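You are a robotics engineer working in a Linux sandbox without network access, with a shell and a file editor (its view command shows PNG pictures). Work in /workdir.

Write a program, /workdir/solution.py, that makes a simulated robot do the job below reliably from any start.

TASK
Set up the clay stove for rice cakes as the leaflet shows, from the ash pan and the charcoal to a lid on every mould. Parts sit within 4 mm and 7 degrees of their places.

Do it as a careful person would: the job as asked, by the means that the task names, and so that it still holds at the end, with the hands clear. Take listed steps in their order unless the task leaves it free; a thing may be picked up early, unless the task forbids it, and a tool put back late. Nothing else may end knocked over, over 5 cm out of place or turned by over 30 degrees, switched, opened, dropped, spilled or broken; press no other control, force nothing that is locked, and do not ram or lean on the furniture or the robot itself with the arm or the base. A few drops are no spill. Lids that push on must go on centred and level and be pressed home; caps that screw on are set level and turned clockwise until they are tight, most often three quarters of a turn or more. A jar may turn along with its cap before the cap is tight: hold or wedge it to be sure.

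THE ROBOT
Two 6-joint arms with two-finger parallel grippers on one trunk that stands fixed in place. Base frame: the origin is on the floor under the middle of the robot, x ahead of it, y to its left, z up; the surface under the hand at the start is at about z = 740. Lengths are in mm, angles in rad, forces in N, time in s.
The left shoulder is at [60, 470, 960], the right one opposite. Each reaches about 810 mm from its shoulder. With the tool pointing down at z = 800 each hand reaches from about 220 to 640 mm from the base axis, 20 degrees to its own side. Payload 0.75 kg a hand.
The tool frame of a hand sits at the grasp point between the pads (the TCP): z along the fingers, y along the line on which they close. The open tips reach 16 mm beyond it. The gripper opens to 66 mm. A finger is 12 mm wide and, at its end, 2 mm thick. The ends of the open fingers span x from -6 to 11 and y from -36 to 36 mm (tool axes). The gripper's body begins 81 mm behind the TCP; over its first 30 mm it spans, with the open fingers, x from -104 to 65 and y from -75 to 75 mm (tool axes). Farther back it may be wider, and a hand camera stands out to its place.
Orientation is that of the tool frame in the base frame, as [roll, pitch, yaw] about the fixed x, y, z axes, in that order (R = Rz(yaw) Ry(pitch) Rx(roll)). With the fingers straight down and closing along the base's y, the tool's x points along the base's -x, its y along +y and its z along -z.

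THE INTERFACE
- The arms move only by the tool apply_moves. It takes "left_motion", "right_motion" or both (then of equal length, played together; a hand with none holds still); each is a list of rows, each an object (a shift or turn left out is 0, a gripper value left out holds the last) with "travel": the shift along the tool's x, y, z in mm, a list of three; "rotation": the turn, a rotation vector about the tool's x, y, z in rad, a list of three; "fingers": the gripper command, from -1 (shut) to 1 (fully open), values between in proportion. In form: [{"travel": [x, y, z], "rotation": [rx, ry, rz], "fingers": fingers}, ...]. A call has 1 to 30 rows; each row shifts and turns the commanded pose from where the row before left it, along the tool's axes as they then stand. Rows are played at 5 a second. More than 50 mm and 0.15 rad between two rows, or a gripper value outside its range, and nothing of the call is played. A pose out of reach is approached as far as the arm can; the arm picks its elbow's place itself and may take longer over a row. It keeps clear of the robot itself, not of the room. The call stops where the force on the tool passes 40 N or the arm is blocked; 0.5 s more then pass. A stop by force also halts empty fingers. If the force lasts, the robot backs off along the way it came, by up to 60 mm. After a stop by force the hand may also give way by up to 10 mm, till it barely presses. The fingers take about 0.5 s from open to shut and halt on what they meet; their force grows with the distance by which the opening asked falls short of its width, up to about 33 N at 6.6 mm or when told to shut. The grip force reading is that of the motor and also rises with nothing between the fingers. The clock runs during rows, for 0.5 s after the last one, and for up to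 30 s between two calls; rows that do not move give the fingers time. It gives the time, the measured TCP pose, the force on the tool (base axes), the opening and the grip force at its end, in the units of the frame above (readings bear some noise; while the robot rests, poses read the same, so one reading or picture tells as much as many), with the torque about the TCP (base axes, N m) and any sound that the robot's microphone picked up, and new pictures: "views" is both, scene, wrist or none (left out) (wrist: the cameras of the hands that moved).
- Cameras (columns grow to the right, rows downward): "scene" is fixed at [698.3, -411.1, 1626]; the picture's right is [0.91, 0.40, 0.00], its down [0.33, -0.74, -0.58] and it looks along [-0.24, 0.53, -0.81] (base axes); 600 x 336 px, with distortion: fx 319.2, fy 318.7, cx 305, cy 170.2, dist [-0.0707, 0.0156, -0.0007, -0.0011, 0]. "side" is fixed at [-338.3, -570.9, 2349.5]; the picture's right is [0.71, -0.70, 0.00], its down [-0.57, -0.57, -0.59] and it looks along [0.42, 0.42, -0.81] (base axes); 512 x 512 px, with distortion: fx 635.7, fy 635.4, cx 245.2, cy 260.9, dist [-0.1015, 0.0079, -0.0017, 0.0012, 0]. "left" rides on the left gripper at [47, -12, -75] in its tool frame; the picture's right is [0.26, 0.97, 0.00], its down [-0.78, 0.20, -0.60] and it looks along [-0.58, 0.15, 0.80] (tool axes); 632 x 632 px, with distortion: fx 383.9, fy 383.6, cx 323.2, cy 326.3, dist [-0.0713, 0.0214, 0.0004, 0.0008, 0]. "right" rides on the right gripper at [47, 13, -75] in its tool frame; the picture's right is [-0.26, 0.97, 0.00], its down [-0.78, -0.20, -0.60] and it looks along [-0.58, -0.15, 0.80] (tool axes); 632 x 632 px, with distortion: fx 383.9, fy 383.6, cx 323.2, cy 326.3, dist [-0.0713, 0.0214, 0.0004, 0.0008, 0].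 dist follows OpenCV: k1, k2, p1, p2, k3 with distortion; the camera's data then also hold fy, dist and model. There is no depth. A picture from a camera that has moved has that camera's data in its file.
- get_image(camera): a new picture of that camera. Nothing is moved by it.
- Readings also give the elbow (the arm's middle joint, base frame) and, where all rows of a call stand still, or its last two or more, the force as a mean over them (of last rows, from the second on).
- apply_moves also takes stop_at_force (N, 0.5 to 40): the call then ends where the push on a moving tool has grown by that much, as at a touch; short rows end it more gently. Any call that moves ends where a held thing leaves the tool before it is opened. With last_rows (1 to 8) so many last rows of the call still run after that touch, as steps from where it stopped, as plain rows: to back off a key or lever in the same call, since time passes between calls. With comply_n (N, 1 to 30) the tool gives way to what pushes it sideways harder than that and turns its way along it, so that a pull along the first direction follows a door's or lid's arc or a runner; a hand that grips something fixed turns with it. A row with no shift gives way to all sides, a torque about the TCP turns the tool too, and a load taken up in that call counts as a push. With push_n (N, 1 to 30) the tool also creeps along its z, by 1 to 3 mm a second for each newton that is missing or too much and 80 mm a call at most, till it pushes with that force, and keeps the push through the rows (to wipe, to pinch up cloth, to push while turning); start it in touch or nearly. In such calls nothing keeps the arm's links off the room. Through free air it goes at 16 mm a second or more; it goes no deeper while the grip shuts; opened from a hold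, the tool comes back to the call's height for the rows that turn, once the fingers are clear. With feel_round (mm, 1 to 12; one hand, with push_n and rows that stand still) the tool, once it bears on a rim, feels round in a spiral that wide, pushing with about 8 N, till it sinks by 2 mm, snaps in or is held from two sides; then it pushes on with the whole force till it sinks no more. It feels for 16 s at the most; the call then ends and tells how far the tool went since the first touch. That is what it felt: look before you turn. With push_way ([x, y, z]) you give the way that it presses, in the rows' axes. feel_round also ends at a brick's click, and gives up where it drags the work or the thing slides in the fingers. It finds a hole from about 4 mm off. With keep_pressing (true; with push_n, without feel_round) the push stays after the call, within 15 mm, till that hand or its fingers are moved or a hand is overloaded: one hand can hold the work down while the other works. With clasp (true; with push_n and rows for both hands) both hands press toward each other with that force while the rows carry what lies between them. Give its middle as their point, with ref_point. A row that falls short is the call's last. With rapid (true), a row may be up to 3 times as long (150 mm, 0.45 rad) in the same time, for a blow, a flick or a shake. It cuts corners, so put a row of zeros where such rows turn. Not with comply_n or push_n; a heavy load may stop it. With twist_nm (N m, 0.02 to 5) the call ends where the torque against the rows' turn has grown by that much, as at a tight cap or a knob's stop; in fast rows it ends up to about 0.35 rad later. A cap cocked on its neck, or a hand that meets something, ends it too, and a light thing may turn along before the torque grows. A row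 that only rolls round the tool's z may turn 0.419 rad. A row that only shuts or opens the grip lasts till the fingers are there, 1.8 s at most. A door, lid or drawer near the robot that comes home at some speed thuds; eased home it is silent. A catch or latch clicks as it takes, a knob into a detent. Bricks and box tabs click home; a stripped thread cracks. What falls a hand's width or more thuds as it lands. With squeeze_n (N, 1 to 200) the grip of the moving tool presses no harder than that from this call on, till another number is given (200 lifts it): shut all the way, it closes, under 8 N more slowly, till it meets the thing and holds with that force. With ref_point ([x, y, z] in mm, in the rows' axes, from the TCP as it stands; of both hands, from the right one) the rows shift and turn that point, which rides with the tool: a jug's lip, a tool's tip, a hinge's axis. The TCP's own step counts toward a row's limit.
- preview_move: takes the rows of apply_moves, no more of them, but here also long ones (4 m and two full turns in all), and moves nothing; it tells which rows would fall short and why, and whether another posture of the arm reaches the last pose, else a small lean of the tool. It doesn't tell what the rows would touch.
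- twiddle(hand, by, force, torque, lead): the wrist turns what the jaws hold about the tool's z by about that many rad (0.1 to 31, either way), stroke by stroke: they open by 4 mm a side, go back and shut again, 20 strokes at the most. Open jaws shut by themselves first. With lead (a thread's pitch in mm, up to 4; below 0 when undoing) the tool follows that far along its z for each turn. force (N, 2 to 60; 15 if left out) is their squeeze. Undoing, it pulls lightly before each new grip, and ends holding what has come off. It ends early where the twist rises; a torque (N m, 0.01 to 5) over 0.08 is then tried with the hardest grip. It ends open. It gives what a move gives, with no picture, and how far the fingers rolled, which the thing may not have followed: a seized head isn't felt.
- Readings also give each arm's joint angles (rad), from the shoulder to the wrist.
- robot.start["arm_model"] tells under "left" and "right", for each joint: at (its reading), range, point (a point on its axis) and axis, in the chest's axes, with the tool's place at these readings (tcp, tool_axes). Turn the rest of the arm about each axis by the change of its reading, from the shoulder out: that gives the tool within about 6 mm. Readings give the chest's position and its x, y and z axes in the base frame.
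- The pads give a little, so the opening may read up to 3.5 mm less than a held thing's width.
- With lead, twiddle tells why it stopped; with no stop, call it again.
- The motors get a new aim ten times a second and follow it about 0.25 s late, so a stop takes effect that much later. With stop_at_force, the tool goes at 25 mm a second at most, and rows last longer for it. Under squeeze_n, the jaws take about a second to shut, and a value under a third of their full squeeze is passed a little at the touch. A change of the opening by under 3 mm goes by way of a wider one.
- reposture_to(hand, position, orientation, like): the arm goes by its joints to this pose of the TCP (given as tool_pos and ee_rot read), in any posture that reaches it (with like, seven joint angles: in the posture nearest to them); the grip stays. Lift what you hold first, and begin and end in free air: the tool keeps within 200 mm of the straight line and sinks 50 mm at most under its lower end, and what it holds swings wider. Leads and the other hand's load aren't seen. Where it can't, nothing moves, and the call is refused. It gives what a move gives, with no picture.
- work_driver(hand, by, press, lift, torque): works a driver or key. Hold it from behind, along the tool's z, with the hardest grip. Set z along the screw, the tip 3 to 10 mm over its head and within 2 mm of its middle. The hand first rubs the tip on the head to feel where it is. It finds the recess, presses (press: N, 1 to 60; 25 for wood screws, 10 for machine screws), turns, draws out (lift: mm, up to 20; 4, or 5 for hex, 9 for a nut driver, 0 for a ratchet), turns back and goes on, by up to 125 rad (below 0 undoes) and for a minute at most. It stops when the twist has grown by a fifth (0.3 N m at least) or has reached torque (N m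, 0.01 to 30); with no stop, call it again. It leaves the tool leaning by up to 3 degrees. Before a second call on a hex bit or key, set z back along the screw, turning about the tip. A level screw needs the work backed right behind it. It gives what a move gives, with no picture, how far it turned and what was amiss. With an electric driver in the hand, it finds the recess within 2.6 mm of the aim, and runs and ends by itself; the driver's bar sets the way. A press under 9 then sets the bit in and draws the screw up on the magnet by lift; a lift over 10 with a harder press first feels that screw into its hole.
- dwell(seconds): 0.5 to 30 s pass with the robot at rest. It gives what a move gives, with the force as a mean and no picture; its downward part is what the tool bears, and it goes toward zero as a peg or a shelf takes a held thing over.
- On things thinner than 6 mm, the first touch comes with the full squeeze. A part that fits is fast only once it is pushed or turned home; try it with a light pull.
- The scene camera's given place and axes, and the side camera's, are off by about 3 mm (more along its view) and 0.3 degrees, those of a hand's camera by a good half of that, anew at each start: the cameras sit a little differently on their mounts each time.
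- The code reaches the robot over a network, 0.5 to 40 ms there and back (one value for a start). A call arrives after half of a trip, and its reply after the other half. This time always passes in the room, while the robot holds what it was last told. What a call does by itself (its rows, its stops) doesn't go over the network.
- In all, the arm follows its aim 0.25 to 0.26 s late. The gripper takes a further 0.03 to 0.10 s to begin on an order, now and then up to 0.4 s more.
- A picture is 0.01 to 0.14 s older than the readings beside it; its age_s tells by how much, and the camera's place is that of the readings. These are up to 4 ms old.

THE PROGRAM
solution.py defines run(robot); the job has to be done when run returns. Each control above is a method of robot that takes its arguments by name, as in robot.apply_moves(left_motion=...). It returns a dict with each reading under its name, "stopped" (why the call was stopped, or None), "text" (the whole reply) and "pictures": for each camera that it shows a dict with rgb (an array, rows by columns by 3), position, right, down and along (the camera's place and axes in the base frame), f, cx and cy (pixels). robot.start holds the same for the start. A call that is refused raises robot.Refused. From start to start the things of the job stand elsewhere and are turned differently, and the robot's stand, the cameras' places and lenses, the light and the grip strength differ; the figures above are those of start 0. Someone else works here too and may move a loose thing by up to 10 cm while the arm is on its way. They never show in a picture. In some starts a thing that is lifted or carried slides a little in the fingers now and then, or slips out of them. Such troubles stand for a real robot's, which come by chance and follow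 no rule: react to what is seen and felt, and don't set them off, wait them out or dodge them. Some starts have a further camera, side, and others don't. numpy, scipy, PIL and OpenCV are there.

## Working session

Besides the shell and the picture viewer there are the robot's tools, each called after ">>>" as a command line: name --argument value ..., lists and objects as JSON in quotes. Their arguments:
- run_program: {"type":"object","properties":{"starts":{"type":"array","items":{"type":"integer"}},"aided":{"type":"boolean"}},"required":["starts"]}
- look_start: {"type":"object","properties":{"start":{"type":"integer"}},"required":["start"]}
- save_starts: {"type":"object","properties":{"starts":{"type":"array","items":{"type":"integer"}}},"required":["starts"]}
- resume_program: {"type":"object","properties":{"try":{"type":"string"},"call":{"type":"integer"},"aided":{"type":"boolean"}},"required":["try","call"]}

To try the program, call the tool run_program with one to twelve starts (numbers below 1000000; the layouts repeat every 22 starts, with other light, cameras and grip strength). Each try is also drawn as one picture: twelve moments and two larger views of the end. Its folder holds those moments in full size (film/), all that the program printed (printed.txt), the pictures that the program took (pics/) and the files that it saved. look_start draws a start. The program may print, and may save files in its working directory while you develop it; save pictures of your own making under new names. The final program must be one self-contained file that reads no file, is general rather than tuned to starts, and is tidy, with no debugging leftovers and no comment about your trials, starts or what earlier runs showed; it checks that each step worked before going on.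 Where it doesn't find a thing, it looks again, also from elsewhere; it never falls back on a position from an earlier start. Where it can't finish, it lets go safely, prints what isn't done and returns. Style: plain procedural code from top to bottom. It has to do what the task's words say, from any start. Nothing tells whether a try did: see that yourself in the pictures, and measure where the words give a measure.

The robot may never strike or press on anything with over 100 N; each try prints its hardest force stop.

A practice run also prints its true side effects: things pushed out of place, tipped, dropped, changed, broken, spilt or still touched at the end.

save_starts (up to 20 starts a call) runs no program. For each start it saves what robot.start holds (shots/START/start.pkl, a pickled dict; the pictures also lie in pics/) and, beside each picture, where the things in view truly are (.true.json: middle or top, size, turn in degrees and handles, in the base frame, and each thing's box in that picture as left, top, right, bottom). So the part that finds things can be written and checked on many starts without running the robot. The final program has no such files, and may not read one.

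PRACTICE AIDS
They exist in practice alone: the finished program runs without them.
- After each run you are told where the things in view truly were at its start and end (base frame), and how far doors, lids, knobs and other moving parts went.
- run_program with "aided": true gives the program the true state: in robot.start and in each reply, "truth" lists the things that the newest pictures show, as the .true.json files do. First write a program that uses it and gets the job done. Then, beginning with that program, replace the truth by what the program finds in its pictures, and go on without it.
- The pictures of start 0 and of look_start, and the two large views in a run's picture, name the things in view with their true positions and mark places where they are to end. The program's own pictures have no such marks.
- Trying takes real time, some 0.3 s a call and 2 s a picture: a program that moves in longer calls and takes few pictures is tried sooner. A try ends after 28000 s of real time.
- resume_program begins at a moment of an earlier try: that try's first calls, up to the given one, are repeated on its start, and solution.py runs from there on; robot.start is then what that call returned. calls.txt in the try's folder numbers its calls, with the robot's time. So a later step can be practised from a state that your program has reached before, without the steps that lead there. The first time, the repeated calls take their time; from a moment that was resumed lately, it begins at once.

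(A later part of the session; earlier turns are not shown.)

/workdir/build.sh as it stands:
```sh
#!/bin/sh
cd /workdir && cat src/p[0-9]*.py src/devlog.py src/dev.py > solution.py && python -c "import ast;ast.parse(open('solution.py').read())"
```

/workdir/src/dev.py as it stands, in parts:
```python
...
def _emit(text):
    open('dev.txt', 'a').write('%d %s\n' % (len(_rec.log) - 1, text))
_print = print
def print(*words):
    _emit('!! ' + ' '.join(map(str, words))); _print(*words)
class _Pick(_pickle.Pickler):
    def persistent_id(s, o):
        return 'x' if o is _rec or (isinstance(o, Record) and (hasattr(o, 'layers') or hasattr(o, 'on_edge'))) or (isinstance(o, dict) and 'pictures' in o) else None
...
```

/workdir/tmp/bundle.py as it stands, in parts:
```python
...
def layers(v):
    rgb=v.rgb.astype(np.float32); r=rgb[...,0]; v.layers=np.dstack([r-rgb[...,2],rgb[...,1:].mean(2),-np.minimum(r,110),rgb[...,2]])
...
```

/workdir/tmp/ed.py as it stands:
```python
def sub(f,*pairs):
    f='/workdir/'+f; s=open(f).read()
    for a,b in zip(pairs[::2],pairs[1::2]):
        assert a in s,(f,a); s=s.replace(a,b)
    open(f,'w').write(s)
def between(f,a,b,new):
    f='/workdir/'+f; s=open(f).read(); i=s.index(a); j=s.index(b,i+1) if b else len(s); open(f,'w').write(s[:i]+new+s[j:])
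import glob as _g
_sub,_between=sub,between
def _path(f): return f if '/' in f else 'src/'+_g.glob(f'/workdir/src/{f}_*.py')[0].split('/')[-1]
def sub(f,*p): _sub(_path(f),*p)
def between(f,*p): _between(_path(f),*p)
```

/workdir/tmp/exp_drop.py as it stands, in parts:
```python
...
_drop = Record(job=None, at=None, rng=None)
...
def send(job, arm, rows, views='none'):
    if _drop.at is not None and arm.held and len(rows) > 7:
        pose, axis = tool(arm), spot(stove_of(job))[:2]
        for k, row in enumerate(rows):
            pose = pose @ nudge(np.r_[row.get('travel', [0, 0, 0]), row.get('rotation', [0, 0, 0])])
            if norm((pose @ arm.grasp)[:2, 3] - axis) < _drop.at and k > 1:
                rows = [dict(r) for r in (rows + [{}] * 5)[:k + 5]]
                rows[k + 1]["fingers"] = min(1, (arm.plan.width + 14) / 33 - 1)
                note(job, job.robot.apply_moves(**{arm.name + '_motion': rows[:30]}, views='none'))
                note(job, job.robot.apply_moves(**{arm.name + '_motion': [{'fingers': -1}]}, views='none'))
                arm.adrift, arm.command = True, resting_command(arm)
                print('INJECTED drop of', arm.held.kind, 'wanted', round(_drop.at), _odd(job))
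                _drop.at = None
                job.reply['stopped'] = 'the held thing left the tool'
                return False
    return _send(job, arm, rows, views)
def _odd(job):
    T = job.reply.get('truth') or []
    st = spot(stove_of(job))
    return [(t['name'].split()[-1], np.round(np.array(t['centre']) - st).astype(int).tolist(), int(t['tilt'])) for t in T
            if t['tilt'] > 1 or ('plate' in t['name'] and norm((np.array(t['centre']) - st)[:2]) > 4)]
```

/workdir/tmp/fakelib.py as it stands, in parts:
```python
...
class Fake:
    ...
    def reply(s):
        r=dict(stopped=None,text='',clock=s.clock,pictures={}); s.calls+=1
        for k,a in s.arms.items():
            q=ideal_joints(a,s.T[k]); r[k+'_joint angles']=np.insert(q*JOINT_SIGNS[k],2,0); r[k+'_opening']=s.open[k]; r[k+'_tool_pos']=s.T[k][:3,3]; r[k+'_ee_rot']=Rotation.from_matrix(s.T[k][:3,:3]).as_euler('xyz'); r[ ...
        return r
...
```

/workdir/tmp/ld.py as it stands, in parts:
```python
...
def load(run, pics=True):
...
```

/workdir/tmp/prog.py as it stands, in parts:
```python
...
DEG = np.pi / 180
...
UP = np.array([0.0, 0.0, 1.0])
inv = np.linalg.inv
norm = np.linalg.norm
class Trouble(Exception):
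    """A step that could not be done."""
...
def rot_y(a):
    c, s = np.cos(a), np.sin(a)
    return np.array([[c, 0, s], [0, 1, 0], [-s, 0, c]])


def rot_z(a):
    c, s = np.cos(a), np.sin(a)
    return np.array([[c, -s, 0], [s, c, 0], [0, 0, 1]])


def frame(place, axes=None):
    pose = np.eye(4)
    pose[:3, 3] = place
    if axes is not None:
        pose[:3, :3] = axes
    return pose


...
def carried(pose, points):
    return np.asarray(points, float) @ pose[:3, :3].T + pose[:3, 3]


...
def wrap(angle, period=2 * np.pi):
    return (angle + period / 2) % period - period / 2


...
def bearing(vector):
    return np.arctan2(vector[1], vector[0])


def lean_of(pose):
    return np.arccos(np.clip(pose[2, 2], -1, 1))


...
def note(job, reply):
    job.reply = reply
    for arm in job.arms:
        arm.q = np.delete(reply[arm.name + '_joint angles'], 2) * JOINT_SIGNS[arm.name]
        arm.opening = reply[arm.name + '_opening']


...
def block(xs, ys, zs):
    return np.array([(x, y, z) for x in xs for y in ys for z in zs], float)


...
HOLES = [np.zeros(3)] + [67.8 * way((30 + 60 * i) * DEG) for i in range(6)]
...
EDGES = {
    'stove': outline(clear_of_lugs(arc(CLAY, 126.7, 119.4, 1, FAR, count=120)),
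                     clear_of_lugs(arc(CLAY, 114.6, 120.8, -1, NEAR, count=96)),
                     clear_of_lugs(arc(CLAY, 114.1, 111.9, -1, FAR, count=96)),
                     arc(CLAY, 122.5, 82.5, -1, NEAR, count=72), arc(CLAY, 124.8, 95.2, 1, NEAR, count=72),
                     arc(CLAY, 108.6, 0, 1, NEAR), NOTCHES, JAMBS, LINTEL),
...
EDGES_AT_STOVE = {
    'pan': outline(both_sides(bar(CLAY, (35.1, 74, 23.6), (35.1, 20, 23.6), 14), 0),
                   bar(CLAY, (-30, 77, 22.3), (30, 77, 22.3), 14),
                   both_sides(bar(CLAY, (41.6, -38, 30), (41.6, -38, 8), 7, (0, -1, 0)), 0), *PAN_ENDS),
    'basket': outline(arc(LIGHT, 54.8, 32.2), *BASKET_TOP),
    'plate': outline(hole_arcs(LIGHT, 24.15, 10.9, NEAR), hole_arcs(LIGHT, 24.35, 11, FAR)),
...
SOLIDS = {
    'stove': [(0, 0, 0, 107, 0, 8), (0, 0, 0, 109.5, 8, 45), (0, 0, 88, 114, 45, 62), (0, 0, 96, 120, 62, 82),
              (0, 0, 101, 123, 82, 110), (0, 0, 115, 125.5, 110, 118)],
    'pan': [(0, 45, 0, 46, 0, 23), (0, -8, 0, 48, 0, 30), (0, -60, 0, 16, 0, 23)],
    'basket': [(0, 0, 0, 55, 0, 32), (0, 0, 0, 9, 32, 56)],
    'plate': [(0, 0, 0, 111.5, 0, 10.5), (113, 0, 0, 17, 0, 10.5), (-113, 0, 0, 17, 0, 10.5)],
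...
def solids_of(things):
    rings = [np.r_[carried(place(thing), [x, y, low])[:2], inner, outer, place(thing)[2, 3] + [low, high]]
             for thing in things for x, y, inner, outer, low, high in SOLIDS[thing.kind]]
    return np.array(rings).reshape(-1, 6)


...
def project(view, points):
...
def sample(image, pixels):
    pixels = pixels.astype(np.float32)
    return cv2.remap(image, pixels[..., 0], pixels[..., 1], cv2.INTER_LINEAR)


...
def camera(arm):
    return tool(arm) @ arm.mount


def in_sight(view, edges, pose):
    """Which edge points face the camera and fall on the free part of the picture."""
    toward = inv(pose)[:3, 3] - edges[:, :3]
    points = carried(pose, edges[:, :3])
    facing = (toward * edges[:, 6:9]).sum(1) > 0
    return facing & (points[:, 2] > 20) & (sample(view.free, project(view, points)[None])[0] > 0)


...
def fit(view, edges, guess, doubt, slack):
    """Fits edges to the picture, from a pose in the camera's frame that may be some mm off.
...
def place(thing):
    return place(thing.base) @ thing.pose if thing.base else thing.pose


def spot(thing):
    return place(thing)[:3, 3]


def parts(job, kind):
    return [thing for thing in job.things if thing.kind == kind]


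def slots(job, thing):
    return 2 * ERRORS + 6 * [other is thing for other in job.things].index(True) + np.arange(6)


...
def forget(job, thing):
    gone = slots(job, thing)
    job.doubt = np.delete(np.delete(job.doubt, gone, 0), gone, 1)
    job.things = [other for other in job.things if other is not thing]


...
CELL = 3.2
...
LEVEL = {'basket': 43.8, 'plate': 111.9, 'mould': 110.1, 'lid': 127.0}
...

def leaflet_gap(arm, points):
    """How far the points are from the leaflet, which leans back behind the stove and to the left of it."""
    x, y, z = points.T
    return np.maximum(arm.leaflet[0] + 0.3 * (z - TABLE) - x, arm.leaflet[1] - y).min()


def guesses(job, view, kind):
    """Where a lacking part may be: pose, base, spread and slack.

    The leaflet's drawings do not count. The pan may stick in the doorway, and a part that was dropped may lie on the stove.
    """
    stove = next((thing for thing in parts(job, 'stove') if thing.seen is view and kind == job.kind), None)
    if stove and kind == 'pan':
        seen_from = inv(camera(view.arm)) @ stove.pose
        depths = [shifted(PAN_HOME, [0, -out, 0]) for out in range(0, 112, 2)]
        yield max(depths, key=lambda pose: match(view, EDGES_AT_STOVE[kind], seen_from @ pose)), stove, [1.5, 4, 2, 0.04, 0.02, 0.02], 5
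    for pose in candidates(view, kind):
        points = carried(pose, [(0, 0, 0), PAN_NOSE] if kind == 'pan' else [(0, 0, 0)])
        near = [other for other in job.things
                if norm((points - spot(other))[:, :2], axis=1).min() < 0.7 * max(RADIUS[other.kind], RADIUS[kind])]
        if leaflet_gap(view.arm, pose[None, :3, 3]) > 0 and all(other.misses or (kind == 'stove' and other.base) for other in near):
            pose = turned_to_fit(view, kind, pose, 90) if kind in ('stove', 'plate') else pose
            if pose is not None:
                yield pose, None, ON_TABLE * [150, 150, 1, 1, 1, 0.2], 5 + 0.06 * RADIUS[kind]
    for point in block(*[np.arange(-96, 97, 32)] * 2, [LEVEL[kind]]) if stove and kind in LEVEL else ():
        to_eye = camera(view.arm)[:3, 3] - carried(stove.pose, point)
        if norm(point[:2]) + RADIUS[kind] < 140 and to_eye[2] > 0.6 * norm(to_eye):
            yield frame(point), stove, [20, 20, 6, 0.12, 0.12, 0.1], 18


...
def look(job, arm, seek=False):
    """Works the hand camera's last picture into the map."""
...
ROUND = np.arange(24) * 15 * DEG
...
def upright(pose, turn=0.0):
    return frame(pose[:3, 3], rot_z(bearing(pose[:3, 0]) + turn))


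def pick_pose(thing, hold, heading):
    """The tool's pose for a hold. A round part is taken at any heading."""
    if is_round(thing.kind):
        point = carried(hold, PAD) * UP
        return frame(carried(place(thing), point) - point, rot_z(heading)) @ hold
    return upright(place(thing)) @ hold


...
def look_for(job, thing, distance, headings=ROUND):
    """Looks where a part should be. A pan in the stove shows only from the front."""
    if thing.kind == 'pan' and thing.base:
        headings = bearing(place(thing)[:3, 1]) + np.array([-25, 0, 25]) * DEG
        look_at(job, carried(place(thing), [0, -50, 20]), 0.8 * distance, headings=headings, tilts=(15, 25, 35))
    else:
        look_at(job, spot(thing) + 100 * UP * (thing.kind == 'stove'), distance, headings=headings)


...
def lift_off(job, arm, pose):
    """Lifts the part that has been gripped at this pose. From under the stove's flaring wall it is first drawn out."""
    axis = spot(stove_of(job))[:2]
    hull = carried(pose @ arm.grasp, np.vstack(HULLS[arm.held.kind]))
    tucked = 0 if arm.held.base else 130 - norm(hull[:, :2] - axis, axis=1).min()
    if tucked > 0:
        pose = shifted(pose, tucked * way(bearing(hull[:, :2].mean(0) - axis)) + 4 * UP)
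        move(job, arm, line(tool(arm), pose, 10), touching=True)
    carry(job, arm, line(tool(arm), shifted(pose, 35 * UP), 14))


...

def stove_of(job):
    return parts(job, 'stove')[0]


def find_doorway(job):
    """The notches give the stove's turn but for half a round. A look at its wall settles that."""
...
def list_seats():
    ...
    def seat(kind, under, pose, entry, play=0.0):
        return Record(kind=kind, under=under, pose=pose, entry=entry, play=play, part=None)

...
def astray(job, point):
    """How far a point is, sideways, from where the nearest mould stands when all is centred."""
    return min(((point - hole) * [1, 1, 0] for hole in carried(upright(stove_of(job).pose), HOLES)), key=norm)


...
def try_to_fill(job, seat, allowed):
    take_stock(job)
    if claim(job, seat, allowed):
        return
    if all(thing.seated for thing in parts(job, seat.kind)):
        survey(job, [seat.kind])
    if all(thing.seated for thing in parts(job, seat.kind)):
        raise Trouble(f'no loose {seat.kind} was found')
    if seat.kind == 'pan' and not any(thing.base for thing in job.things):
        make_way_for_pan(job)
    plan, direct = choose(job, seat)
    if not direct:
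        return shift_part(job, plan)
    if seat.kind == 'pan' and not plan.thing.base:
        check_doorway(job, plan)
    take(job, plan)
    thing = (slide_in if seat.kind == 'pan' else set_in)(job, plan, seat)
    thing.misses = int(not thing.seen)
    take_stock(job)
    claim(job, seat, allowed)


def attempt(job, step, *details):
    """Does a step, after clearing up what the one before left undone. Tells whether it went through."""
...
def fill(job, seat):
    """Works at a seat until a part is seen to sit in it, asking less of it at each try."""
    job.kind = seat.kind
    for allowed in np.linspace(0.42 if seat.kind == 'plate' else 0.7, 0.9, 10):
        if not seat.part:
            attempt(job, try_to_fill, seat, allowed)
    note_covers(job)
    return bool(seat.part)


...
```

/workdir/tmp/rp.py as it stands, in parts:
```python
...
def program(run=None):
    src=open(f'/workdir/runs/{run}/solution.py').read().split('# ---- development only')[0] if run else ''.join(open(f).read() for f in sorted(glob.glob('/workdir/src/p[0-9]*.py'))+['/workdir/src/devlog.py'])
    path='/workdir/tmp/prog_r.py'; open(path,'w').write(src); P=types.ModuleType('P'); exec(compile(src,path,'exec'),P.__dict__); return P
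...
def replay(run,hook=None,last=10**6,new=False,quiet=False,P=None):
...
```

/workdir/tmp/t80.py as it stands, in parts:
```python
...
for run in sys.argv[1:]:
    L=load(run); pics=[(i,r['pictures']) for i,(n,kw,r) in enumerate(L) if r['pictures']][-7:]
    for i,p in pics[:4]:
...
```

View /workdir/tmp/m.png

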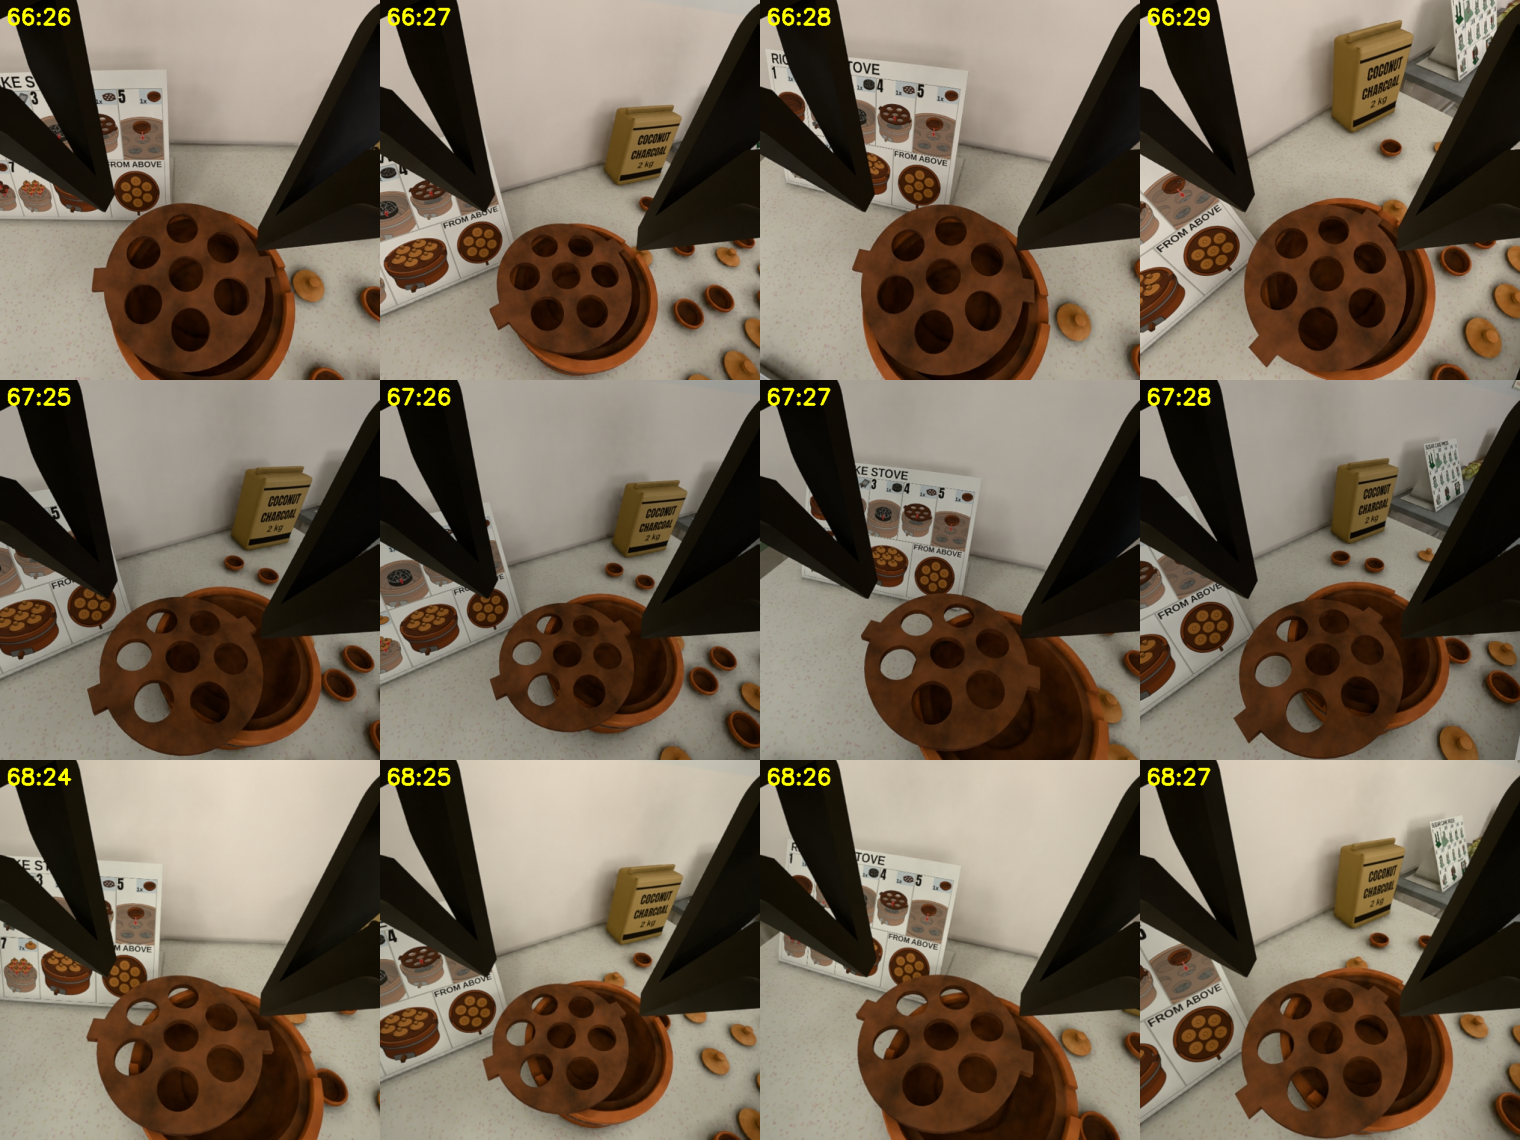

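```bash
cd /workdir/tmp && cat > e81.py <<'EOF'
from ed import *
sub('p2','''def leaflet_gap(arm, points):''','''def edge_grain(image):
    """For each pixel, the edge's direction as a doubled angle, so that it does not matter which side is the darker."""
    dx, dy = (cv2.Sobel(image, -1, 1 - i, i, scale=1 / 8) for i in (0, 1))
    return np.dstack([(dx * dx - dy * dy).sum(2), (2 * dx * dy).sum(2)]) / ((dx * dx + dy * dy).sum(2, keepdims=True) + 6 ** 2)


def plate_pattern(turn):
    """The edge grain of the plate from above."""
    steps = np.arange(-42, 43) * CELL
    points = carried(frame(0, rot_z(-turn)), np.dstack(np.meshgrid(steps, steps, [0])))
    x, y = np.abs(points[..., 0]), np.abs(points[..., 1])
    holes = norm(points[:, :, None] - np.array(HOLES), axis=3).min(2) - 24.2
    depth = np.minimum(holes, np.maximum(111.5 - np.hypot(x, y), np.minimum(127 - x, 14.5 - y)))
    return edge_grain(np.dstack([8 * np.tanh(depth / 4)] * 2).astype(np.float32))


def fallen_plate(view, stove):
    """The likeliest pose, relative to the stove, of a plate that lies on its rim or leans against it."""
    planes = [(frame(120 * UP), 40)]
    for lean in np.array([27, 36, 45]) * DEG:
        foot = frame([126.5 + min(120 / np.tan(lean), 223 * np.cos(lean)), 0, 0], rot_y(lean))
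        planes += [(frame(0, rot_z(turn)) @ foot @ frame([-111.5, 0, 0]), 10) for turn in ROUND]
    patterns, options = [(plate_pattern(turn), turn) for turn in np.arange(0, 180, 4) * DEG], []
    for plane, cells in planes:
        seen_from, steps = inv(camera(view.arm)) @ stove.pose @ plane, np.arange(-42 - cells, 43 + cells) * CELL
        if seen_from[2, 3] > 100 and -seen_from[:3, 2] @ seen_from[:3, 3] > 0.5 * norm(seen_from[:3, 3]):
            pixels = project(view, carried(seen_from, np.dstack(np.meshgrid(steps, steps, [10.5]))))
            grain = edge_grain(sample(view.layers[..., :2], pixels)) * sample(view.free, pixels)[..., None]
            for pattern, turn in patterns:
                _, score, _, (x, y) = cv2.minMaxLoc(cv2.matchTemplate(grain, pattern, cv2.TM_CCORR))
                options.append((score / norm(pattern, axis=2).sum(), plane @ frame([steps[x + 42], steps[y + 42], 0], rot_z(turn))))
    return max(options, key=lambda option: option[0], default=(0, None))


def leaflet_gap(arm, points):''')
EOF
python e81.py && cat > t81.py <<'EOF'
import sys,time; from rp import *
N=program(); ims=[]
for run in sys.argv[1:]:
    L=load(run,False); drop=[int(l.split()[0]) for l in open(f'/workdir/runs/{run}/dev.txt') if 'INJ' in l][0]
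    # replay the map up to the drop, then place the views by hand
    P,R=replay(run,last=drop-2,quiet=True); job=R.job; L=R.log
    for a in job.arms: a.held=None
    job.things=[t for t in job.things]; st=P.stove_of(job); out=[]
    for i in range(drop,len(L)):
        r=L[i][2]
        if not r['pictures'] or 'left' not in r['pictures']: continue
        for t in N.parts(job,'plate'): N.forget(job,t)
        N.note(job,r); arm=job.arms[0]; job.kind=None; v=N.look(job,arm); st=N.stove_of(job)
        t0=time.time(); score,pose=N.fallen_plate(v,st); dt=time.time()-t0
        tr=[t for t in r['truth'] if 'plate' in t['name']][0]; ts=[t for t in r['truth'] if 'stove' in t['name']][0]
        if pose is None: out.append(f'{i} none'); continue
        def err(w): return np.round(N.carried(w,[0,0,5.3])-N.spot(st)-(np.array(tr['centre'])-[*ts['centre'][:2],740])).astype(int), int(N.lean_of(w)/N.DEG)-tr['tilt'], int(N.wrap(N.bearing(w[:3,0])-tr['yaw']*N.DEG,np.pi)/N.DEG)
        s=f'{i} sc{score:.2f} st{int(st.seen is v)} e{err(st.pose@pose)}'
        for name,E in (('T',N.EDGES['plate']),('S',N.EDGES_AT_STOVE['plate'])):
            g=N.inv(N.camera(arm))@st.pose@pose; e=E[N.in_sight(v,E,g)]
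            if len(e)>16: f=N.fit(v,e,g,np.diag([8,8,8,.1,.1,.08])**2,8); s+=f' {name}{f.support:.2f}{err(N.camera(arm)@f.pose)}'
        out.append(s)
    print(run,'dt %.1f'%dt); print('\n'.join('   '+o.replace('array','') for o in out))
EOF
python t81.py 019_start58 019_start62 020_start66 020_start67 020_start68 020_start69 019_start61
```

```text
the stove is not where it was seen
  File "/workdir/tmp/prog_r.py", line 513, in take_view
    picture = job.reply['pictures'][arm.name]
              ~~~~~~~~~~~~~~~~~~~~~^^^^^^^^^^
KeyError: 'left'

019_start58 dt 1.9
   24 sc0.47 st1 e(([-6,  1, -3]), 0, 2) T0.92(([-5,  2, -1]), 0, 1) S0.44(([-5,  2, -1]), 0, 1)
   25 sc0.31 st1 e(([-4,  2, -4]), -9, 0) T0.30(([-4, -3,  2]), -6, 2) S0.34(([-4,  0, -3]), -8, 0)
   26 sc0.47 st1 e(([-5,  0, -3]), 0, 2) T0.92(([-5,  2, -2]), 0, 1) S0.43(([-5,  2, -1]), 0, 1)
   27 sc0.57 st1 e(([-5,  1, -3]), 0, 0) T0.95(([-5,  2, -1]), 0, 1) S0.41(([-5,  2, -1]), 0, 1)
   28 sc0.29 st1 e(([-7, -3, -1]), -9, 0) T0.95(([-4,  1, -1]), 0, 1) S0.27(([-4,  3,  3]), -10, -3)
   29 sc0.31 st1 e(([-3,  4, -6]), -9, 0) T0.89(([-5,  2, -1]), -1, 1) S0.23(([-1,  5, -4]), -6, -1)
   30 sc0.42 st1 e(([-5,  1, -3]), 0, 2) T0.95(([-5,  1,  0]), 0, 1) S0.31(([-5,  1,  0]), 0, 1)
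the mould is not where it was seen
  File "/workdir/tmp/prog_r.py", line 513, in take_view
    picture = job.reply['pictures'][arm.name]
              ~~~~~~~~~~~~~~~~~~~~~^^^^^^^^^^
KeyError: 'left'

019_start62 dt 2.0
   25 sc0.61 st1 e(([-4, -3,  2]), -1, 0) T0.93(([-2, -1, -1]), 0, 0) S0.23(([-1,  2,  4]), -6, -1)
   26 sc0.59 st1 e(([-3, -3,  2]), -1, 0) T0.89(([-1, -2, -1]), 0, 0) S0.45(([-1, -2, -1]), 0, 0)
   27 sc0.60 st0 e(([-3, -3,  2]), -1, 0) T0.93(([-2, -1, -2]), 0, 0) S0.22(([-1,  1,  3]), -6, -1)
   28 sc0.60 st1 e(([-3, -3,  2]), -1, 0) T0.91(([-1, -2, -2]), 0, 0) S0.49(([-1, -2, -1]), 0, 0)
   29 sc0.09 st0 e(([-148,  -48,   -1]), -10, 17) T0.00(([-153,  -48,   -2]), -10, 18) S0.24(([-146,  -46,   -1]), -14, 15)
   30 sc0.54 st1 e(([-2, -3,  2]), -1, 0) T0.96(([ 0, -2, -2]), 0, 0) S0.18(([1, 2, 4]), -8, -1)
   31 sc0.26 st0 e(([-3, -3,  2]), -1, 0) T0.96(([-1, -2, -3]), 0, 0) S0.17(([-5, -2,  4]), -1, -2)
the stove is not where it was seen
020_start66 dt 2.0
   26 sc0.63 st0 e(([0, 1, 0]), -4, -1) T0.79(([-1,  0,  0]), 0, 0) S0.98(([-1,  1,  0]), 0, 0)
   27 sc0.60 st0 e(([-3,  1,  0]), -4, -1) T0.71(([-2,  1, -1]), 0, 0) S1.00(([-2,  1,  0]), 0, 0)
   28 sc0.62 st0 e(([0, 1, 0]), -4, -1) T0.80(([-1,  1,  0]), -1, 0) S0.98(([-1,  1,  0]), 0, 0)
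   29 sc0.63 st0 e(([0, 1, 0]), -4, -1) T0.76(([0, 0, 0]), 0, 0) S0.98(([0, 1, 1]), 0, 0)
   30 sc0.10 st1 e(([-153,  195,  -84]), 23, 2) T0.07(([-150,  198,  -87]), 14, 4) S0.12(([-152,  193,  -85]), 17, 3)
   31 sc0.59 st0 e(([0, 1, 0]), -4, -1) T0.73(([0, 0, 0]), 0, 0) S0.98(([0, 1, 0]), 0, 0)
   32 sc0.11 st0 e(([-31,  27,   0]), -4, 82) T0.31(([-29,  22,  11]), 2, 86) S0.48(([-31,  28,   0]), -1, 83)
  File "/workdir/tmp/prog_r.py", line 513, in take_view
    picture = job.reply['pictures'][arm.name]
              ~~~~~~~~~~~~~~~~~~~~~^^^^^^^^^^
KeyError: 'right'

020_start67 dt 1.9
   25 sc0.59 st1 e(([ 1, -2, -1]), 0, 0) T0.75(([ 1,  0, -1]), 0, 0) S0.84(([ 1,  0, -1]), 0, 0)
   26 sc0.59 st1 e(([ 1, -2, -1]), 0, 0) T0.76(([ 1, -1, -1]), 0, 0) S0.83(([ 1,  0, -1]), 0, 0)
   27 sc0.60 st0 e(([ 1,  2, -1]), 0, 0) T0.83(([ 1,  0, -1]), 0, 0) S0.84(([1, 1, 0]), 0, 0)
   28 sc0.58 st1 e(([ 1, -2, -1]), 0, 0) T0.72(([ 0,  0, -1]), 0, 0) S0.82(([ 0,  0, -1]), 0, 0)
   29 sc0.04 st0 e(([-182,  114,  -86]), 27, 42) T0.12(([-181,  115,  -86]), 25, 45) S0.37(([-179,  111,  -83]), 26, 41)
   30 sc0.44 st1 e(([ 1, -2, -1]), 0, 0) T0.57(([0, 0, 0]), 0, 0) S0.88(([ 0, -1, -1]), 0, 0)
   31 sc0.01 st0 e(([ 16, 111, -57]), 27, 43) T0.00(([ 14, 112, -57]), 27, 43)
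the stove is not where it was seen
  File "/workdir/tmp/prog_r.py", line 513, in take_view
    picture = job.reply['pictures'][arm.name]
              ~~~~~~~~~~~~~~~~~~~~~^^^^^^^^^^
KeyError: 'left'

020_start68 dt 1.9
   24 sc0.57 st1 e(([ 0, -1, -1]), 0, 0) T0.75(([0, 1, 0]), 0, 0) S0.93(([0, 1, 0]), 0, 0)
   25 sc0.61 st1 e(([ 0, -1, -1]), 0, 0) T0.75(([0, 0, 0]), 0, 0) S0.89(([0, 0, 0]), 0, 0)
   26 sc0.58 st1 e(([ 0, -1, -1]), 0, 0) T0.79(([0, 0, 0]), 0, 1) S0.94(([0, 0, 0]), 0, 0)
   27 sc0.59 st1 e(([ 0, -1, -1]), 0, 0) T0.71(([0, 0, 0]), 0, 1) S0.89(([ 0,  0, -1]), 0, 1)
   28 sc0.10 st1 e(([-219,  109,  -84]), 27, -61) T0.05(([-222,  109,  -88]), 28, -61) S0.17(([-218,  111,  -86]), 27, -63)
   29 sc0.57 st1 e(([ 0, -1, -1]), 0, 0) T0.75(([0, 1, 0]), 0, 0) S0.86(([0, 1, 0]), 0, 1)
   30 sc0.07 st0 e(([-3,  2, -1]), 0, 0) T0.34(([-5,  3, -1]), 1, -1)
the stove is not where it was seen
  File "/workdir/tmp/prog_r.py", line 513, in take_view
    picture = job.reply['pictures'][arm.name]
              ~~~~~~~~~~~~~~~~~~~~~^^^^^^^^^^
KeyError: 'left'

020_start69 dt 2.0
   25 sc0.65 st0 e(([0, 1, 0]), -4, 0) T0.84(([ 1,  0, -1]), -1, 1) S0.97(([ 1,  0, -1]), -1, 1)
   26 sc0.64 st0 e(([0, 1, 0]), -4, 0) T0.72(([ 1,  0, -1]), -1, 0) S0.98(([ 1,  0, -1]), -1, 0)
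   27 sc0.65 st0 e(([0, 1, 0]), -4, 0) T0.84(([ 1,  0, -1]), -1, 1) S0.98(([ 1,  0, -1]), -1, 1)
   28 sc0.64 st0 e(([0, 1, 0]), -4, 0) T0.78(([ 1,  0, -1]), -1, 1) S0.95(([ 1,  0, -1]), -1, 1)
   29 sc0.18 st1 e(([0, 1, 0]), -4, 0) T0.72(([1, 0, 0]), -2, 0) S1.00(([ 1,  0, -1]), -1, 1)
   30 sc0.58 st1 e(([0, 1, 0]), -4, 0) T0.86(([1, 0, 0]), -1, 1) S0.98(([1, 0, 0]), -1, 1)
   31 sc0.31 st0 e(([0, 1, 0]), -4, 0) T0.78(([1, 1, 0]), -1, 1) S0.98(([ 1,  1, -1]), -1, 1)
the stove is not where it was seen
019_start61 dt 1.9
   31 sc0.33 st1 e(([ -6, -12,  55]), 26, 61) T0.18(([-3, -7, 35]), 19, 60) S0.14(([-3, -4, 62]), 26, 61)
   32 sc0.40 st1 e(([ -3, -12,  55]), 26, 0) T0.91(([ 0, -1,  2]), 0, 0) S0.19(([ 2, -8, 57]), 22, 2)
   33 sc0.35 st1 e(([ 10, -15,  55]), 26, 66) T0.13(([  9, -12,  52]), 24, 65) S0.14(([11, -8, 68]), 28, 64)
   34 sc0.38 st1 e(([-5,  6, 46]), 26, -3) T0.42(([-2, -3,  8]), 7, -1) S0.09(([-3,  8, 45]), 27, -3)
   35 sc0.39 st1 e(([-22,  -7,  53]), 26, -5) T0.58(([ 0, -3,  4]), 3, -1) S0.19(([-12,  -2,  50]), 22, -1)
   36 sc0.29 st1 e(([ -43, -230,  120]), 0, 5) T0.08(([ -47, -229,  122]), 8, 5) S0.07(([ -41, -226,  129]), 0, 7)
   37 sc0.45 st1 e(([-1, -7, 52]), 26, 61) T0.89(([-1, -2,  1]), 0, 59) S0.09(([ 2,  0, 55]), 26, 63)
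```

```bash
cd /workdir/tmp && cat > e82.py <<'EOF'
from ed import *
sub('p2','''    return max(options, key=lambda option: option[0], default=(0, None))''','''    score, pose = max(options, key=lambda option: option[0], default=(0, None))
    return pose if score > 0.4 else None''',
'''    """The likeliest pose, relative to the stove, of a plate that lies on its rim or leans against it."""''',
'''    """The pose, relative to the stove, of a plate that lies on its rim or leans against it. None if there is none."""''',
'''    for point in block(*[np.arange(-96, 97, 32)] * 2, [LEVEL[kind]]) if stove and kind in LEVEL else ():
''','''    if kind == job.kind == 'plate':
        pose = fallen_plate(view, stove_of(job))
        if pose is not None:
            yield pose, stove_of(job), [8, 8, 8, 0.08, 0.08, 0.06], 8
    for point in block(*[np.arange(-96, 97, 32)] * 2, [LEVEL[kind]]) if stove and kind in ('basket', 'mould', 'lid') else ():
''',
'''def slots(job, thing):''','''def stove_of(job):
    return parts(job, 'stove')[0]


def slots(job, thing):''',
'''    rings = [np.r_[carried(place(thing), [x, y, low])[:2], inner, outer, place(thing)[2, 3] + [low, high]]
             for thing in things for x, y, inner, outer, low, high in SOLIDS[thing.kind]]
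    return np.array(rings).reshape(-1, 6)
''','''    """The upright rings that fill these parts. Those of a part that leans are the taller for it."""
    rings = []
    for thing in things:
        pose = place(thing)
        for x, y, inner, outer, low, high in SOLIDS[thing.kind]:
            ends = carried(pose, [(x, y, low), (x, y, high)])
            sway = max(outer * norm(pose[:2, 2]) - 2, 0)
            rings.append([*ends[0, :2], inner, outer, ends[:, 2].min() - sway, ends[:, 2].max() + sway])
    return np.array(rings).reshape(-1, 6)
''')
sub('p4','''def stove_of(job):
    return parts(job, 'stove')[0]


''','',
'''spot(thing) + 100 * UP * (thing.kind == 'stove'), distance''','''spot(thing) + {'stove': 100, 'plate': 50}.get(thing.kind, 0) * UP, distance''',
'''    tucked = 0 if arm.held.base else 130 - norm(hull[:, :2] - axis, axis=1).min()
    if tucked > 0:
''','''    tucked = 130 - norm(hull[:, :2] - axis, axis=1).min()
    if tucked > 0 and norm(hull[:, :2].mean(0) - axis) > 135:
''')
sub('p3','''    return upright(place(thing)) @ hold
''','''    return (place(thing) if lean_of(place(thing)) > 3 * DEG else upright(place(thing))) @ hold
''')
sub('p5','play=play, part=None)','play=play, part=None, searches=0)',
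'''        raise Trouble(f'no loose {seat.kind} was found')''','''        seat.searches += 1
        raise Trouble(f'no loose {seat.kind} was found')''',
'''        if not seat.part:
            attempt(job, try_to_fill''','''        if not seat.part and seat.searches < 2:
            attempt(job, try_to_fill''')
EOF
python e82.py && cd .. && cat > tmp/exp_mode.py <<'EOF'
exec(open('/workdir/tmp/exp_drop.py').read())
def set_up(job):
    rng = np.random.default_rng(int(abs(job.robot.start['left_tool_pos'][0] * 10 + job.robot.start['right_tool_pos'][1] * 1000)))
    _drop.at = rng.uniform(60, 200)
    if not fill(job, job.seats[2]): return
    job.seats[0].part = job.seats[1].part = Record(covered=True)
    for seat in job.seats[3:]:
        if seat.under and not seat.under.part: continue
        if job.reply['clock'] > 1300: break
        _drop.at = rng.uniform(20, 200) if rng.random() < 0.6 else None
        seat.searches = 1
        if not fill(job, seat): print('GAVE UP', seat.kind, _odd(job))
EOF
./build.sh; python - <<'EOF'
import re
s=open('/workdir/tmp/exp_drop.py').read()
s=s.replace("""    return [(t['name'].split()[-1], np.round(np.array(t['centre']) - st).astype(int).tolist(), int(t['tilt'])) for t in T
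            if t['tilt'] > 1 or ('plate' in t['name'] and norm((np.array(t['centre']) - st)[:2]) > 4)]""","""    return [(t['name'].split()[-1], np.round(np.array(t['centre']) - st).astype(int).tolist(), int(t['tilt'])) for t in T
            if t['tilt'] > 1 or (t['centre'][2] > 800 and t['name'] != 'clay stove' and norm(astray(job, np.array(t['centre'], float))) > 12)]""")
s=s.replace("""print('INJECTED drop of', arm.held.kind, 'wanted', round(_drop.at), _odd(job))""","""_emit(f'INJECTED drop of {arm.held.kind} wanted {round(_drop.at)} {_odd(job)}')""")
s+='''
def print(*words):
    _emit('!! ' + ' '.join(map(str, words)))
'''
open('/workdir/tmp/exp_drop.py','w').write(s)
EOF
```

```text
(no output)
```

>>> run_program --starts '[58,59,60,62,65,67]' --aided true

```text
start 58: the program ran to its end; ended at 976 s after 588 calls; force stops 2, the hardest at 51 N; side effects: none; picture: runs/021_start58/film.png
truly, at the start (base frame, mm): clay stove middle [455.0, 295.0, 800.0], turned -90.0 degrees; ash pan middle [290.0, 570.0, 756.0], turned -16.0 degrees; charcoal basket middle [281.0, 783.0, 768.0], turned -95.0 degrees; mould plate middle [506.0, 622.0, 745.0], turned -93.0 degrees; clay mould middle [253.0, 353.0, 751.0], turned 167.0 degrees; mould lid middle [310.0, -122.0, 757.0], turned -2.0 degrees; clay mould middle [268.0, 211.0, 751.0], turned -114.0 degrees; mould lid middle [355.0, 97.0, 757.0], turned -34.0 degrees; clay mould middle [266.0, -24.0, 751.0], turned -92.0 degrees; mould lid middle [368.0, -18.0, 757.0], turned 79.0 degrees; clay mould middle [462.0, 107.0, 751.0], turned -94.0 degrees; mould lid middle [467.0, -1.0, 757.0], turned -120.0 degrees; clay mould middle [663.0, 126.0, 751.0], turned -25.0 degrees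; mould lid middle [557.0, -177.0, 757.0], turned -73.0 degrees; clay mould middle [676.0, 238.0, 751.0], turned 22.0 degrees; mould lid middle [576.0, -78.0, 757.0], turned 76.0 degrees
truly, at the end (base frame, mm): clay stove middle [456.0, 295.0, 800.0], turned -91.0 degrees; ash pan middle [290.0, 570.0, 756.0], turned -16.0 degrees; charcoal basket middle [281.0, 783.0, 768.0], turned -95.0 degrees; mould plate middle [455.0, 296.0, 857.0], turned -91.0 degrees; clay mould middle [456.0, 296.0, 861.0], turned -28.0 degrees; mould lid middle [387.0, 295.0, 884.0], turned -67.0 degrees; clay mould middle [488.0, 235.0, 861.0], turned -81.0 degrees; mould lid middle [490.0, 355.0, 884.0], turned 110.0 degrees; clay mould middle [490.0, 354.0, 861.0], turned -137.0 degrees; mould lid middle [548.0, -22.0, 757.0], turned -169.0 degrees; mould lid middle [421.0, 355.0, 884.0], turned -140.0 degrees; clay mould middle [421.0, 354.0, 861.0], turned 116.0 degrees; mould lid middle [557.0, -177.0, 757.0], turned -73.0 degrees; clay mould middle [621.0, 306.0, 751.0], turned -16.0 degrees; mould lid middle [586.0, -106.0, 757.0], turned 49.0 degrees; clay mould middle [387.0, 296.0, 861.0], turned 58.0 degrees
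clock 975.8 calls 589

start 59: the program ran to its end; ended at 1338 s after 778 calls; force stops 4, the hardest at 40 N; side effects: none; picture: runs/021_start59/film.png
truly, at the start (base frame, mm): clay stove middle [487.0, 246.0, 800.0], turned -91.0 degrees; ash pan middle [286.0, 441.0, 756.0], turned -167.0 degrees; charcoal basket middle [288.0, 706.0, 768.0], turned -103.0 degrees; mould plate middle [502.0, 583.0, 745.0], turned -97.0 degrees; clay mould middle [244.0, 300.0, 751.0], turned 171.0 degrees; mould lid middle [370.0, -59.0, 757.0], turned -163.0 degrees; clay mould middle [235.0, -91.0, 751.0], turned 14.0 degrees; mould lid middle [358.0, 43.0, 757.0], turned -104.0 degrees; clay mould middle [633.0, -175.0, 751.0], turned 121.0 degrees; mould lid middle [545.0, -297.0, 757.0], turned 146.0 degrees; clay mould middle [455.0, 64.0, 751.0], turned -86.0 degrees; mould lid middle [257.0, 77.0, 757.0], turned 15.0 degrees; clay mould middle [516.0, -15.0, 751.0], turned 12.0 degrees; mould lid middle [537.0, 70.0, 757.0], turned -90.0 degrees; clay mould middle [667.0, 79.0, 751.0], turned 103.0 degrees; mould lid middle [527.0, -113.0, 757.0], turned -119.0 degrees
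truly, at the end (base frame, mm): clay stove middle [429.0, 286.0, 800.0], turned -99.0 degrees; ash pan middle [286.0, 441.0, 756.0], turned -167.0 degrees; charcoal basket middle [288.0, 706.0, 768.0], turned -103.0 degrees; mould plate middle [429.0, 286.0, 857.0], turned 81.0 degrees; clay mould middle [403.0, 349.0, 861.0], turned 27.0 degrees; mould lid middle [370.0, -59.0, 757.0], turned -163.0 degrees; clay mould middle [486.0, 97.0, 751.0], turned -36.0 degrees; mould lid middle [358.0, 43.0, 757.0], turned -104.0 degrees; clay mould middle [361.0, 296.0, 861.0], turned 83.0 degrees; mould lid middle [545.0, -297.0, 757.0], turned 146.0 degrees; clay mould middle [496.0, 276.0, 861.0], turned 172.0 degrees; mould lid middle [497.0, 275.0, 884.0], turned -92.0 degrees; clay mould middle [471.0, 340.0, 861.0], turned -24.0 degrees; mould lid middle [471.0, 340.0, 884.0], turned 127.0 degrees; clay mould middle [721.0, 96.0, 751.0], turned -101.0 degrees; mould lid middle [527.0, -113.0, 757.0], turned -119.0 degrees
clock 1338.1 calls 779

start 60: the program ran to its end; ended at 1282 s after 552 calls; force stops 0; side effects: none; picture: runs/021_start60/film.png
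truly, at the start (base frame, mm): clay stove middle [441.0, 281.0, 800.0], turned -86.0 degrees; ash pan middle [243.0, 478.0, 756.0], turned 1.0 degrees; charcoal basket middle [284.0, 706.0, 768.0], turned 83.0 degrees; mould plate middle [487.0, 577.0, 745.0], turned -93.0 degrees; clay mould middle [248.0, 224.0, 751.0], turned 11.0 degrees; mould lid middle [271.0, 93.0, 757.0], turned -168.0 degrees; clay mould middle [343.0, -134.0, 751.0], turned -143.0 degrees; mould lid middle [523.0, -163.0, 757.0], turned -93.0 degrees; clay mould middle [325.0, -8.0, 751.0], turned -111.0 degrees; mould lid middle [393.0, -233.0, 757.0], turned -102.0 degrees; clay mould middle [645.0, 150.0, 751.0], turned -17.0 degrees; mould lid middle [417.0, 63.0, 757.0], turned -153.0 degrees; clay mould middle [446.0, -139.0, 751.0], turned -83.0 degrees; mould lid middle [626.0, -118.0, 757.0], turned 18.0 degrees; clay mould middle [541.0, 14.0, 751.0], turned -80.0 degrees; mould lid middle [442.0, -27.0, 757.0], turned 105.0 degrees
truly, at the end (base frame, mm): clay stove middle [441.0, 281.0, 800.0], turned -86.0 degrees; ash pan middle [243.0, 478.0, 756.0], turned 1.0 degrees; charcoal basket middle [284.0, 706.0, 768.0], turned 83.0 degrees; mould plate middle [441.0, 280.0, 857.0], turned -86.0 degrees; clay mould middle [442.0, 280.0, 861.0], turned 179.0 degrees; mould lid middle [405.0, 337.0, 884.0], turned -135.0 degrees; clay mould middle [411.0, 220.0, 861.0], turned 78.0 degrees; mould lid middle [533.0, 103.0, 757.0], turned 144.0 degrees; clay mould middle [404.0, 336.0, 861.0], turned -63.0 degrees; mould lid middle [411.0, 220.0, 884.0], turned -69.0 degrees; clay mould middle [479.0, 224.0, 861.0], turned -14.0 degrees; mould lid middle [345.0, 122.0,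 757.0], turned 61.0 degrees; clay mould middle [510.0, 286.0, 861.0], turned -140.0 degrees; mould lid middle [479.0, 223.0, 884.0], turned 64.0 degrees; clay mould middle [374.0, 276.0, 861.0], turned -20.0 degrees; mould lid middle [374.0, 275.0, 884.0], turned 151.0 degrees
clock 1282.1 calls 553

start 62: the program ran to its end; ended at 682 s after 152 calls; force stops 0; side effects: none; picture: runs/021_start62/film.png
truly, at the start (base frame, mm): clay stove middle [554.0, 141.0, 800.0], turned -90.0 degrees; ash pan middle [315.0, 418.0, 756.0], turned -4.0 degrees; charcoal basket middle [383.0, 660.0, 768.0], turned -154.0 degrees; mould plate middle [532.0, 449.0, 745.0], turned 176.0 degrees; clay mould middle [306.0, 145.0, 751.0], turned 28.0 degrees; mould lid middle [301.0, -47.0, 757.0], turned -27.0 degrees; clay mould middle [305.0, -351.0, 751.0], turned 18.0 degrees; mould lid middle [435.0, -55.0, 757.0], turned -25.0 degrees; clay mould middle [391.0, -204.0, 751.0], turned 96.0 degrees; mould lid middle [302.0, -180.0, 757.0], turned -116.0 degrees; clay mould middle [570.0, -119.0, 751.0], turned 158.0 degrees; mould lid middle [677.0, -138.0, 757.0], turned -141.0 degrees; clay mould middle [484.0, -178.0, 751.0], turned -104.0 degrees; mould lid middle [578.0, -33.0, 757.0], turned -85.0 degrees; clay mould middle [612.0, -288.0, 751.0], turned 10.0 degrees; mould lid middle [587.0, -206.0, 757.0], turned -90.0 degrees
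truly, at the end (base frame, mm): clay stove middle [554.0, 141.0, 800.0], turned -90.0 degrees; ash pan middle [315.0, 418.0, 756.0], turned -4.0 degrees; charcoal basket middle [383.0, 660.0, 768.0], turned -154.0 degrees; mould plate middle [582.0, 279.0, 841.0], turned 145.0 degrees; clay mould middle [306.0, 145.0, 751.0], turned 28.0 degrees; mould lid middle [301.0, -47.0, 757.0], turned -27.0 degrees; clay mould middle [305.0, -351.0, 751.0], turned 18.0 degrees; mould lid middle [435.0, -55.0, 757.0], turned -25.0 degrees; clay mould middle [391.0, -204.0, 751.0], turned 96.0 degrees; mould lid middle [302.0, -180.0, 757.0], turned -116.0 degrees; clay mould middle [570.0, -119.0, 751.0], turned 158.0 degrees; mould lid middle [677.0, -138.0, 757.0], turned -141.0 degrees; clay mould middle [484.0, -178.0, 751.0], turned -104.0 degrees; mould lid middle [578.0, -33.0, 757.0], turned -85.0 degrees; clay mould middle [612.0, -288.0, 751.0], turned 10.0 degrees; mould lid middle [587.0, -206.0, 757.0], turned -90.0 degrees
clock 682.0 calls 153

start 65: the program ran to its end; ended at 1177 s after 604 calls; force stops 0; side effects: cs lid3 was dropped, not set down; cs lid2 was dropped, not set down; cs lid4 was dropped, not set down; cs lid0 was dropped, not set down; picture: runs/021_start65/film.png
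truly, at the start (base frame, mm): clay stove middle [436.0, 341.0, 800.0], turned -90.0 degrees; ash pan middle [239.0, 452.0, 756.0], turned 180.0 degrees; charcoal basket middle [308.0, 822.0, 768.0], turned 78.0 degrees; mould plate middle [480.0, 610.0, 745.0], turned -90.0 degrees; clay mould middle [261.0, 160.0, 751.0], turned -108.0 degrees; mould lid middle [247.0, 291.0, 757.0], turned 146.0 degrees; clay mould middle [275.0, -61.0, 751.0], turned -94.0 degrees; mould lid middle [361.0, 144.0, 757.0], turned 25.0 degrees; clay mould middle [421.0, -183.0, 751.0], turned 21.0 degrees; mould lid middle [292.0, 26.0, 757.0], turned -110.0 degrees; clay mould middle [674.0, 149.0, 751.0], turned 30.0 degrees; mould lid middle [440.0, 23.0, 757.0], turned -87.0 degrees; clay mould middle [522.0, -10.0, 751.0], turned -92.0 degrees; mould lid middle [660.0, 252.0, 757.0], turned -82.0 degrees; clay mould middle [527.0, -166.0, 751.0], turned 27.0 degrees; mould lid middle [552.0, 166.0, 757.0], turned 97.0 degrees
truly, at the end (base frame, mm): clay stove middle [439.0, 339.0, 800.0], turned -89.0 degrees; ash pan middle [239.0, 452.0, 756.0], turned 180.0 degrees; charcoal basket middle [308.0, 822.0, 768.0], turned 78.0 degrees; mould plate middle [438.0, 338.0, 857.0], turned -89.0 degrees; clay mould middle [437.0, 339.0, 861.0], turned -74.0 degrees; mould lid middle [371.0, 337.0, 884.0], turned 72.0 degrees; clay mould middle [472.0, 279.0, 861.0], turned 133.0 degrees; mould lid middle [471.0, 279.0, 884.0], turned 152.0 degrees; clay mould middle [370.0, 338.0, 861.0], turned 162.0 degrees; mould lid middle [569.0, 386.0, 757.0], turned 171.0 degrees; clay mould middle [402.0, 396.0, 861.0], turned 25.0 degrees; mould lid middle [403.0, 397.0, 884.0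], turned -80.0 degrees; clay mould middle [471.0, 398.0, 861.0], turned -111.0 degrees; mould lid middle [576.0, 288.0, 757.0], turned -124.0 degrees; clay mould middle [405.0, 280.0, 861.0], turned 58.0 degrees; mould lid middle [471.0, 397.0, 884.0], turned -133.0 degrees
clock 1177.0 calls 605

start 67: the program ran to its end; ended at 2063 s after 758 calls; force stops 0; side effects: none; picture: runs/021_start67/film.png
truly, at the start (base frame, mm): clay stove middle [467.0, 16.0, 800.0], turned 92.0 degrees; ash pan middle [272.0, 227.0, 756.0], turned 1.0 degrees; charcoal basket middle [269.0, 510.0, 768.0], turned -78.0 degrees; mould plate middle [494.0, 368.0, 745.0], turned 74.0 degrees; clay mould middle [242.0, -152.0, 751.0], turned 28.0 degrees; mould lid middle [260.0, -241.0, 757.0], turned -179.0 degrees; clay mould middle [271.0, -360.0, 751.0], turned -8.0 degrees; mould lid middle [444.0, -186.0, 757.0], turned 7.0 degrees; clay mould middle [340.0, -161.0, 751.0], turned 90.0 degrees; mould lid middle [318.0, -509.0, 757.0], turned 25.0 degrees; clay mould middle [453.0, -284.0, 751.0], turned 127.0 degrees; mould lid middle [541.0, -458.0, 757.0], turned 80.0 degrees; clay mould middle [716.0, -219.0, 751.0], turned 87.0 degrees; mould lid middle [531.0, -180.0, 757.0], turned -98.0 degrees; clay mould middle [627.0, -269.0, 751.0], turned -101.0 degrees; mould lid middle [450.0, -383.0, 757.0], turned -31.0 degrees
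truly, at the end (base frame, mm): clay stove middle [467.0, 16.0, 800.0], turned 92.0 degrees; ash pan middle [272.0, 227.0, 756.0], turned 1.0 degrees; charcoal basket middle [269.0, 510.0, 768.0], turned -78.0 degrees; mould plate middle [466.0, 15.0, 857.0], turned 93.0 degrees; clay mould middle [467.0, 15.0, 861.0], turned -163.0 degrees; mould lid middle [346.0, -94.0, 757.0], turned -72.0 degrees; clay mould middle [436.0, -44.0, 861.0], turned 41.0 degrees; mould lid middle [444.0, -186.0, 757.0], turned 7.0 degrees; clay mould middle [430.0, 71.0, 861.0], turned 47.0 degrees; mould lid middle [318.0, -509.0, 757.0], turned 25.0 degrees; clay mould middle [503.0, -42.0, 861.0], turned 99.0 degrees; mould lid middle [541.0, -458.0, 757.0], turned 80.0 degrees; clay mould middle [498.0, 76.0, 861.0], turned -38.0 degrees; mould lid middle [531.0, -180.0, 757.0], turned -98.0 degrees; clay mould middle [535.0, 17.0, 861.0], turned -95.0 degrees; mould lid middle [450.0, -383.0, 757.0], turned -31.0 degrees
clock 2062.5 calls 759
```

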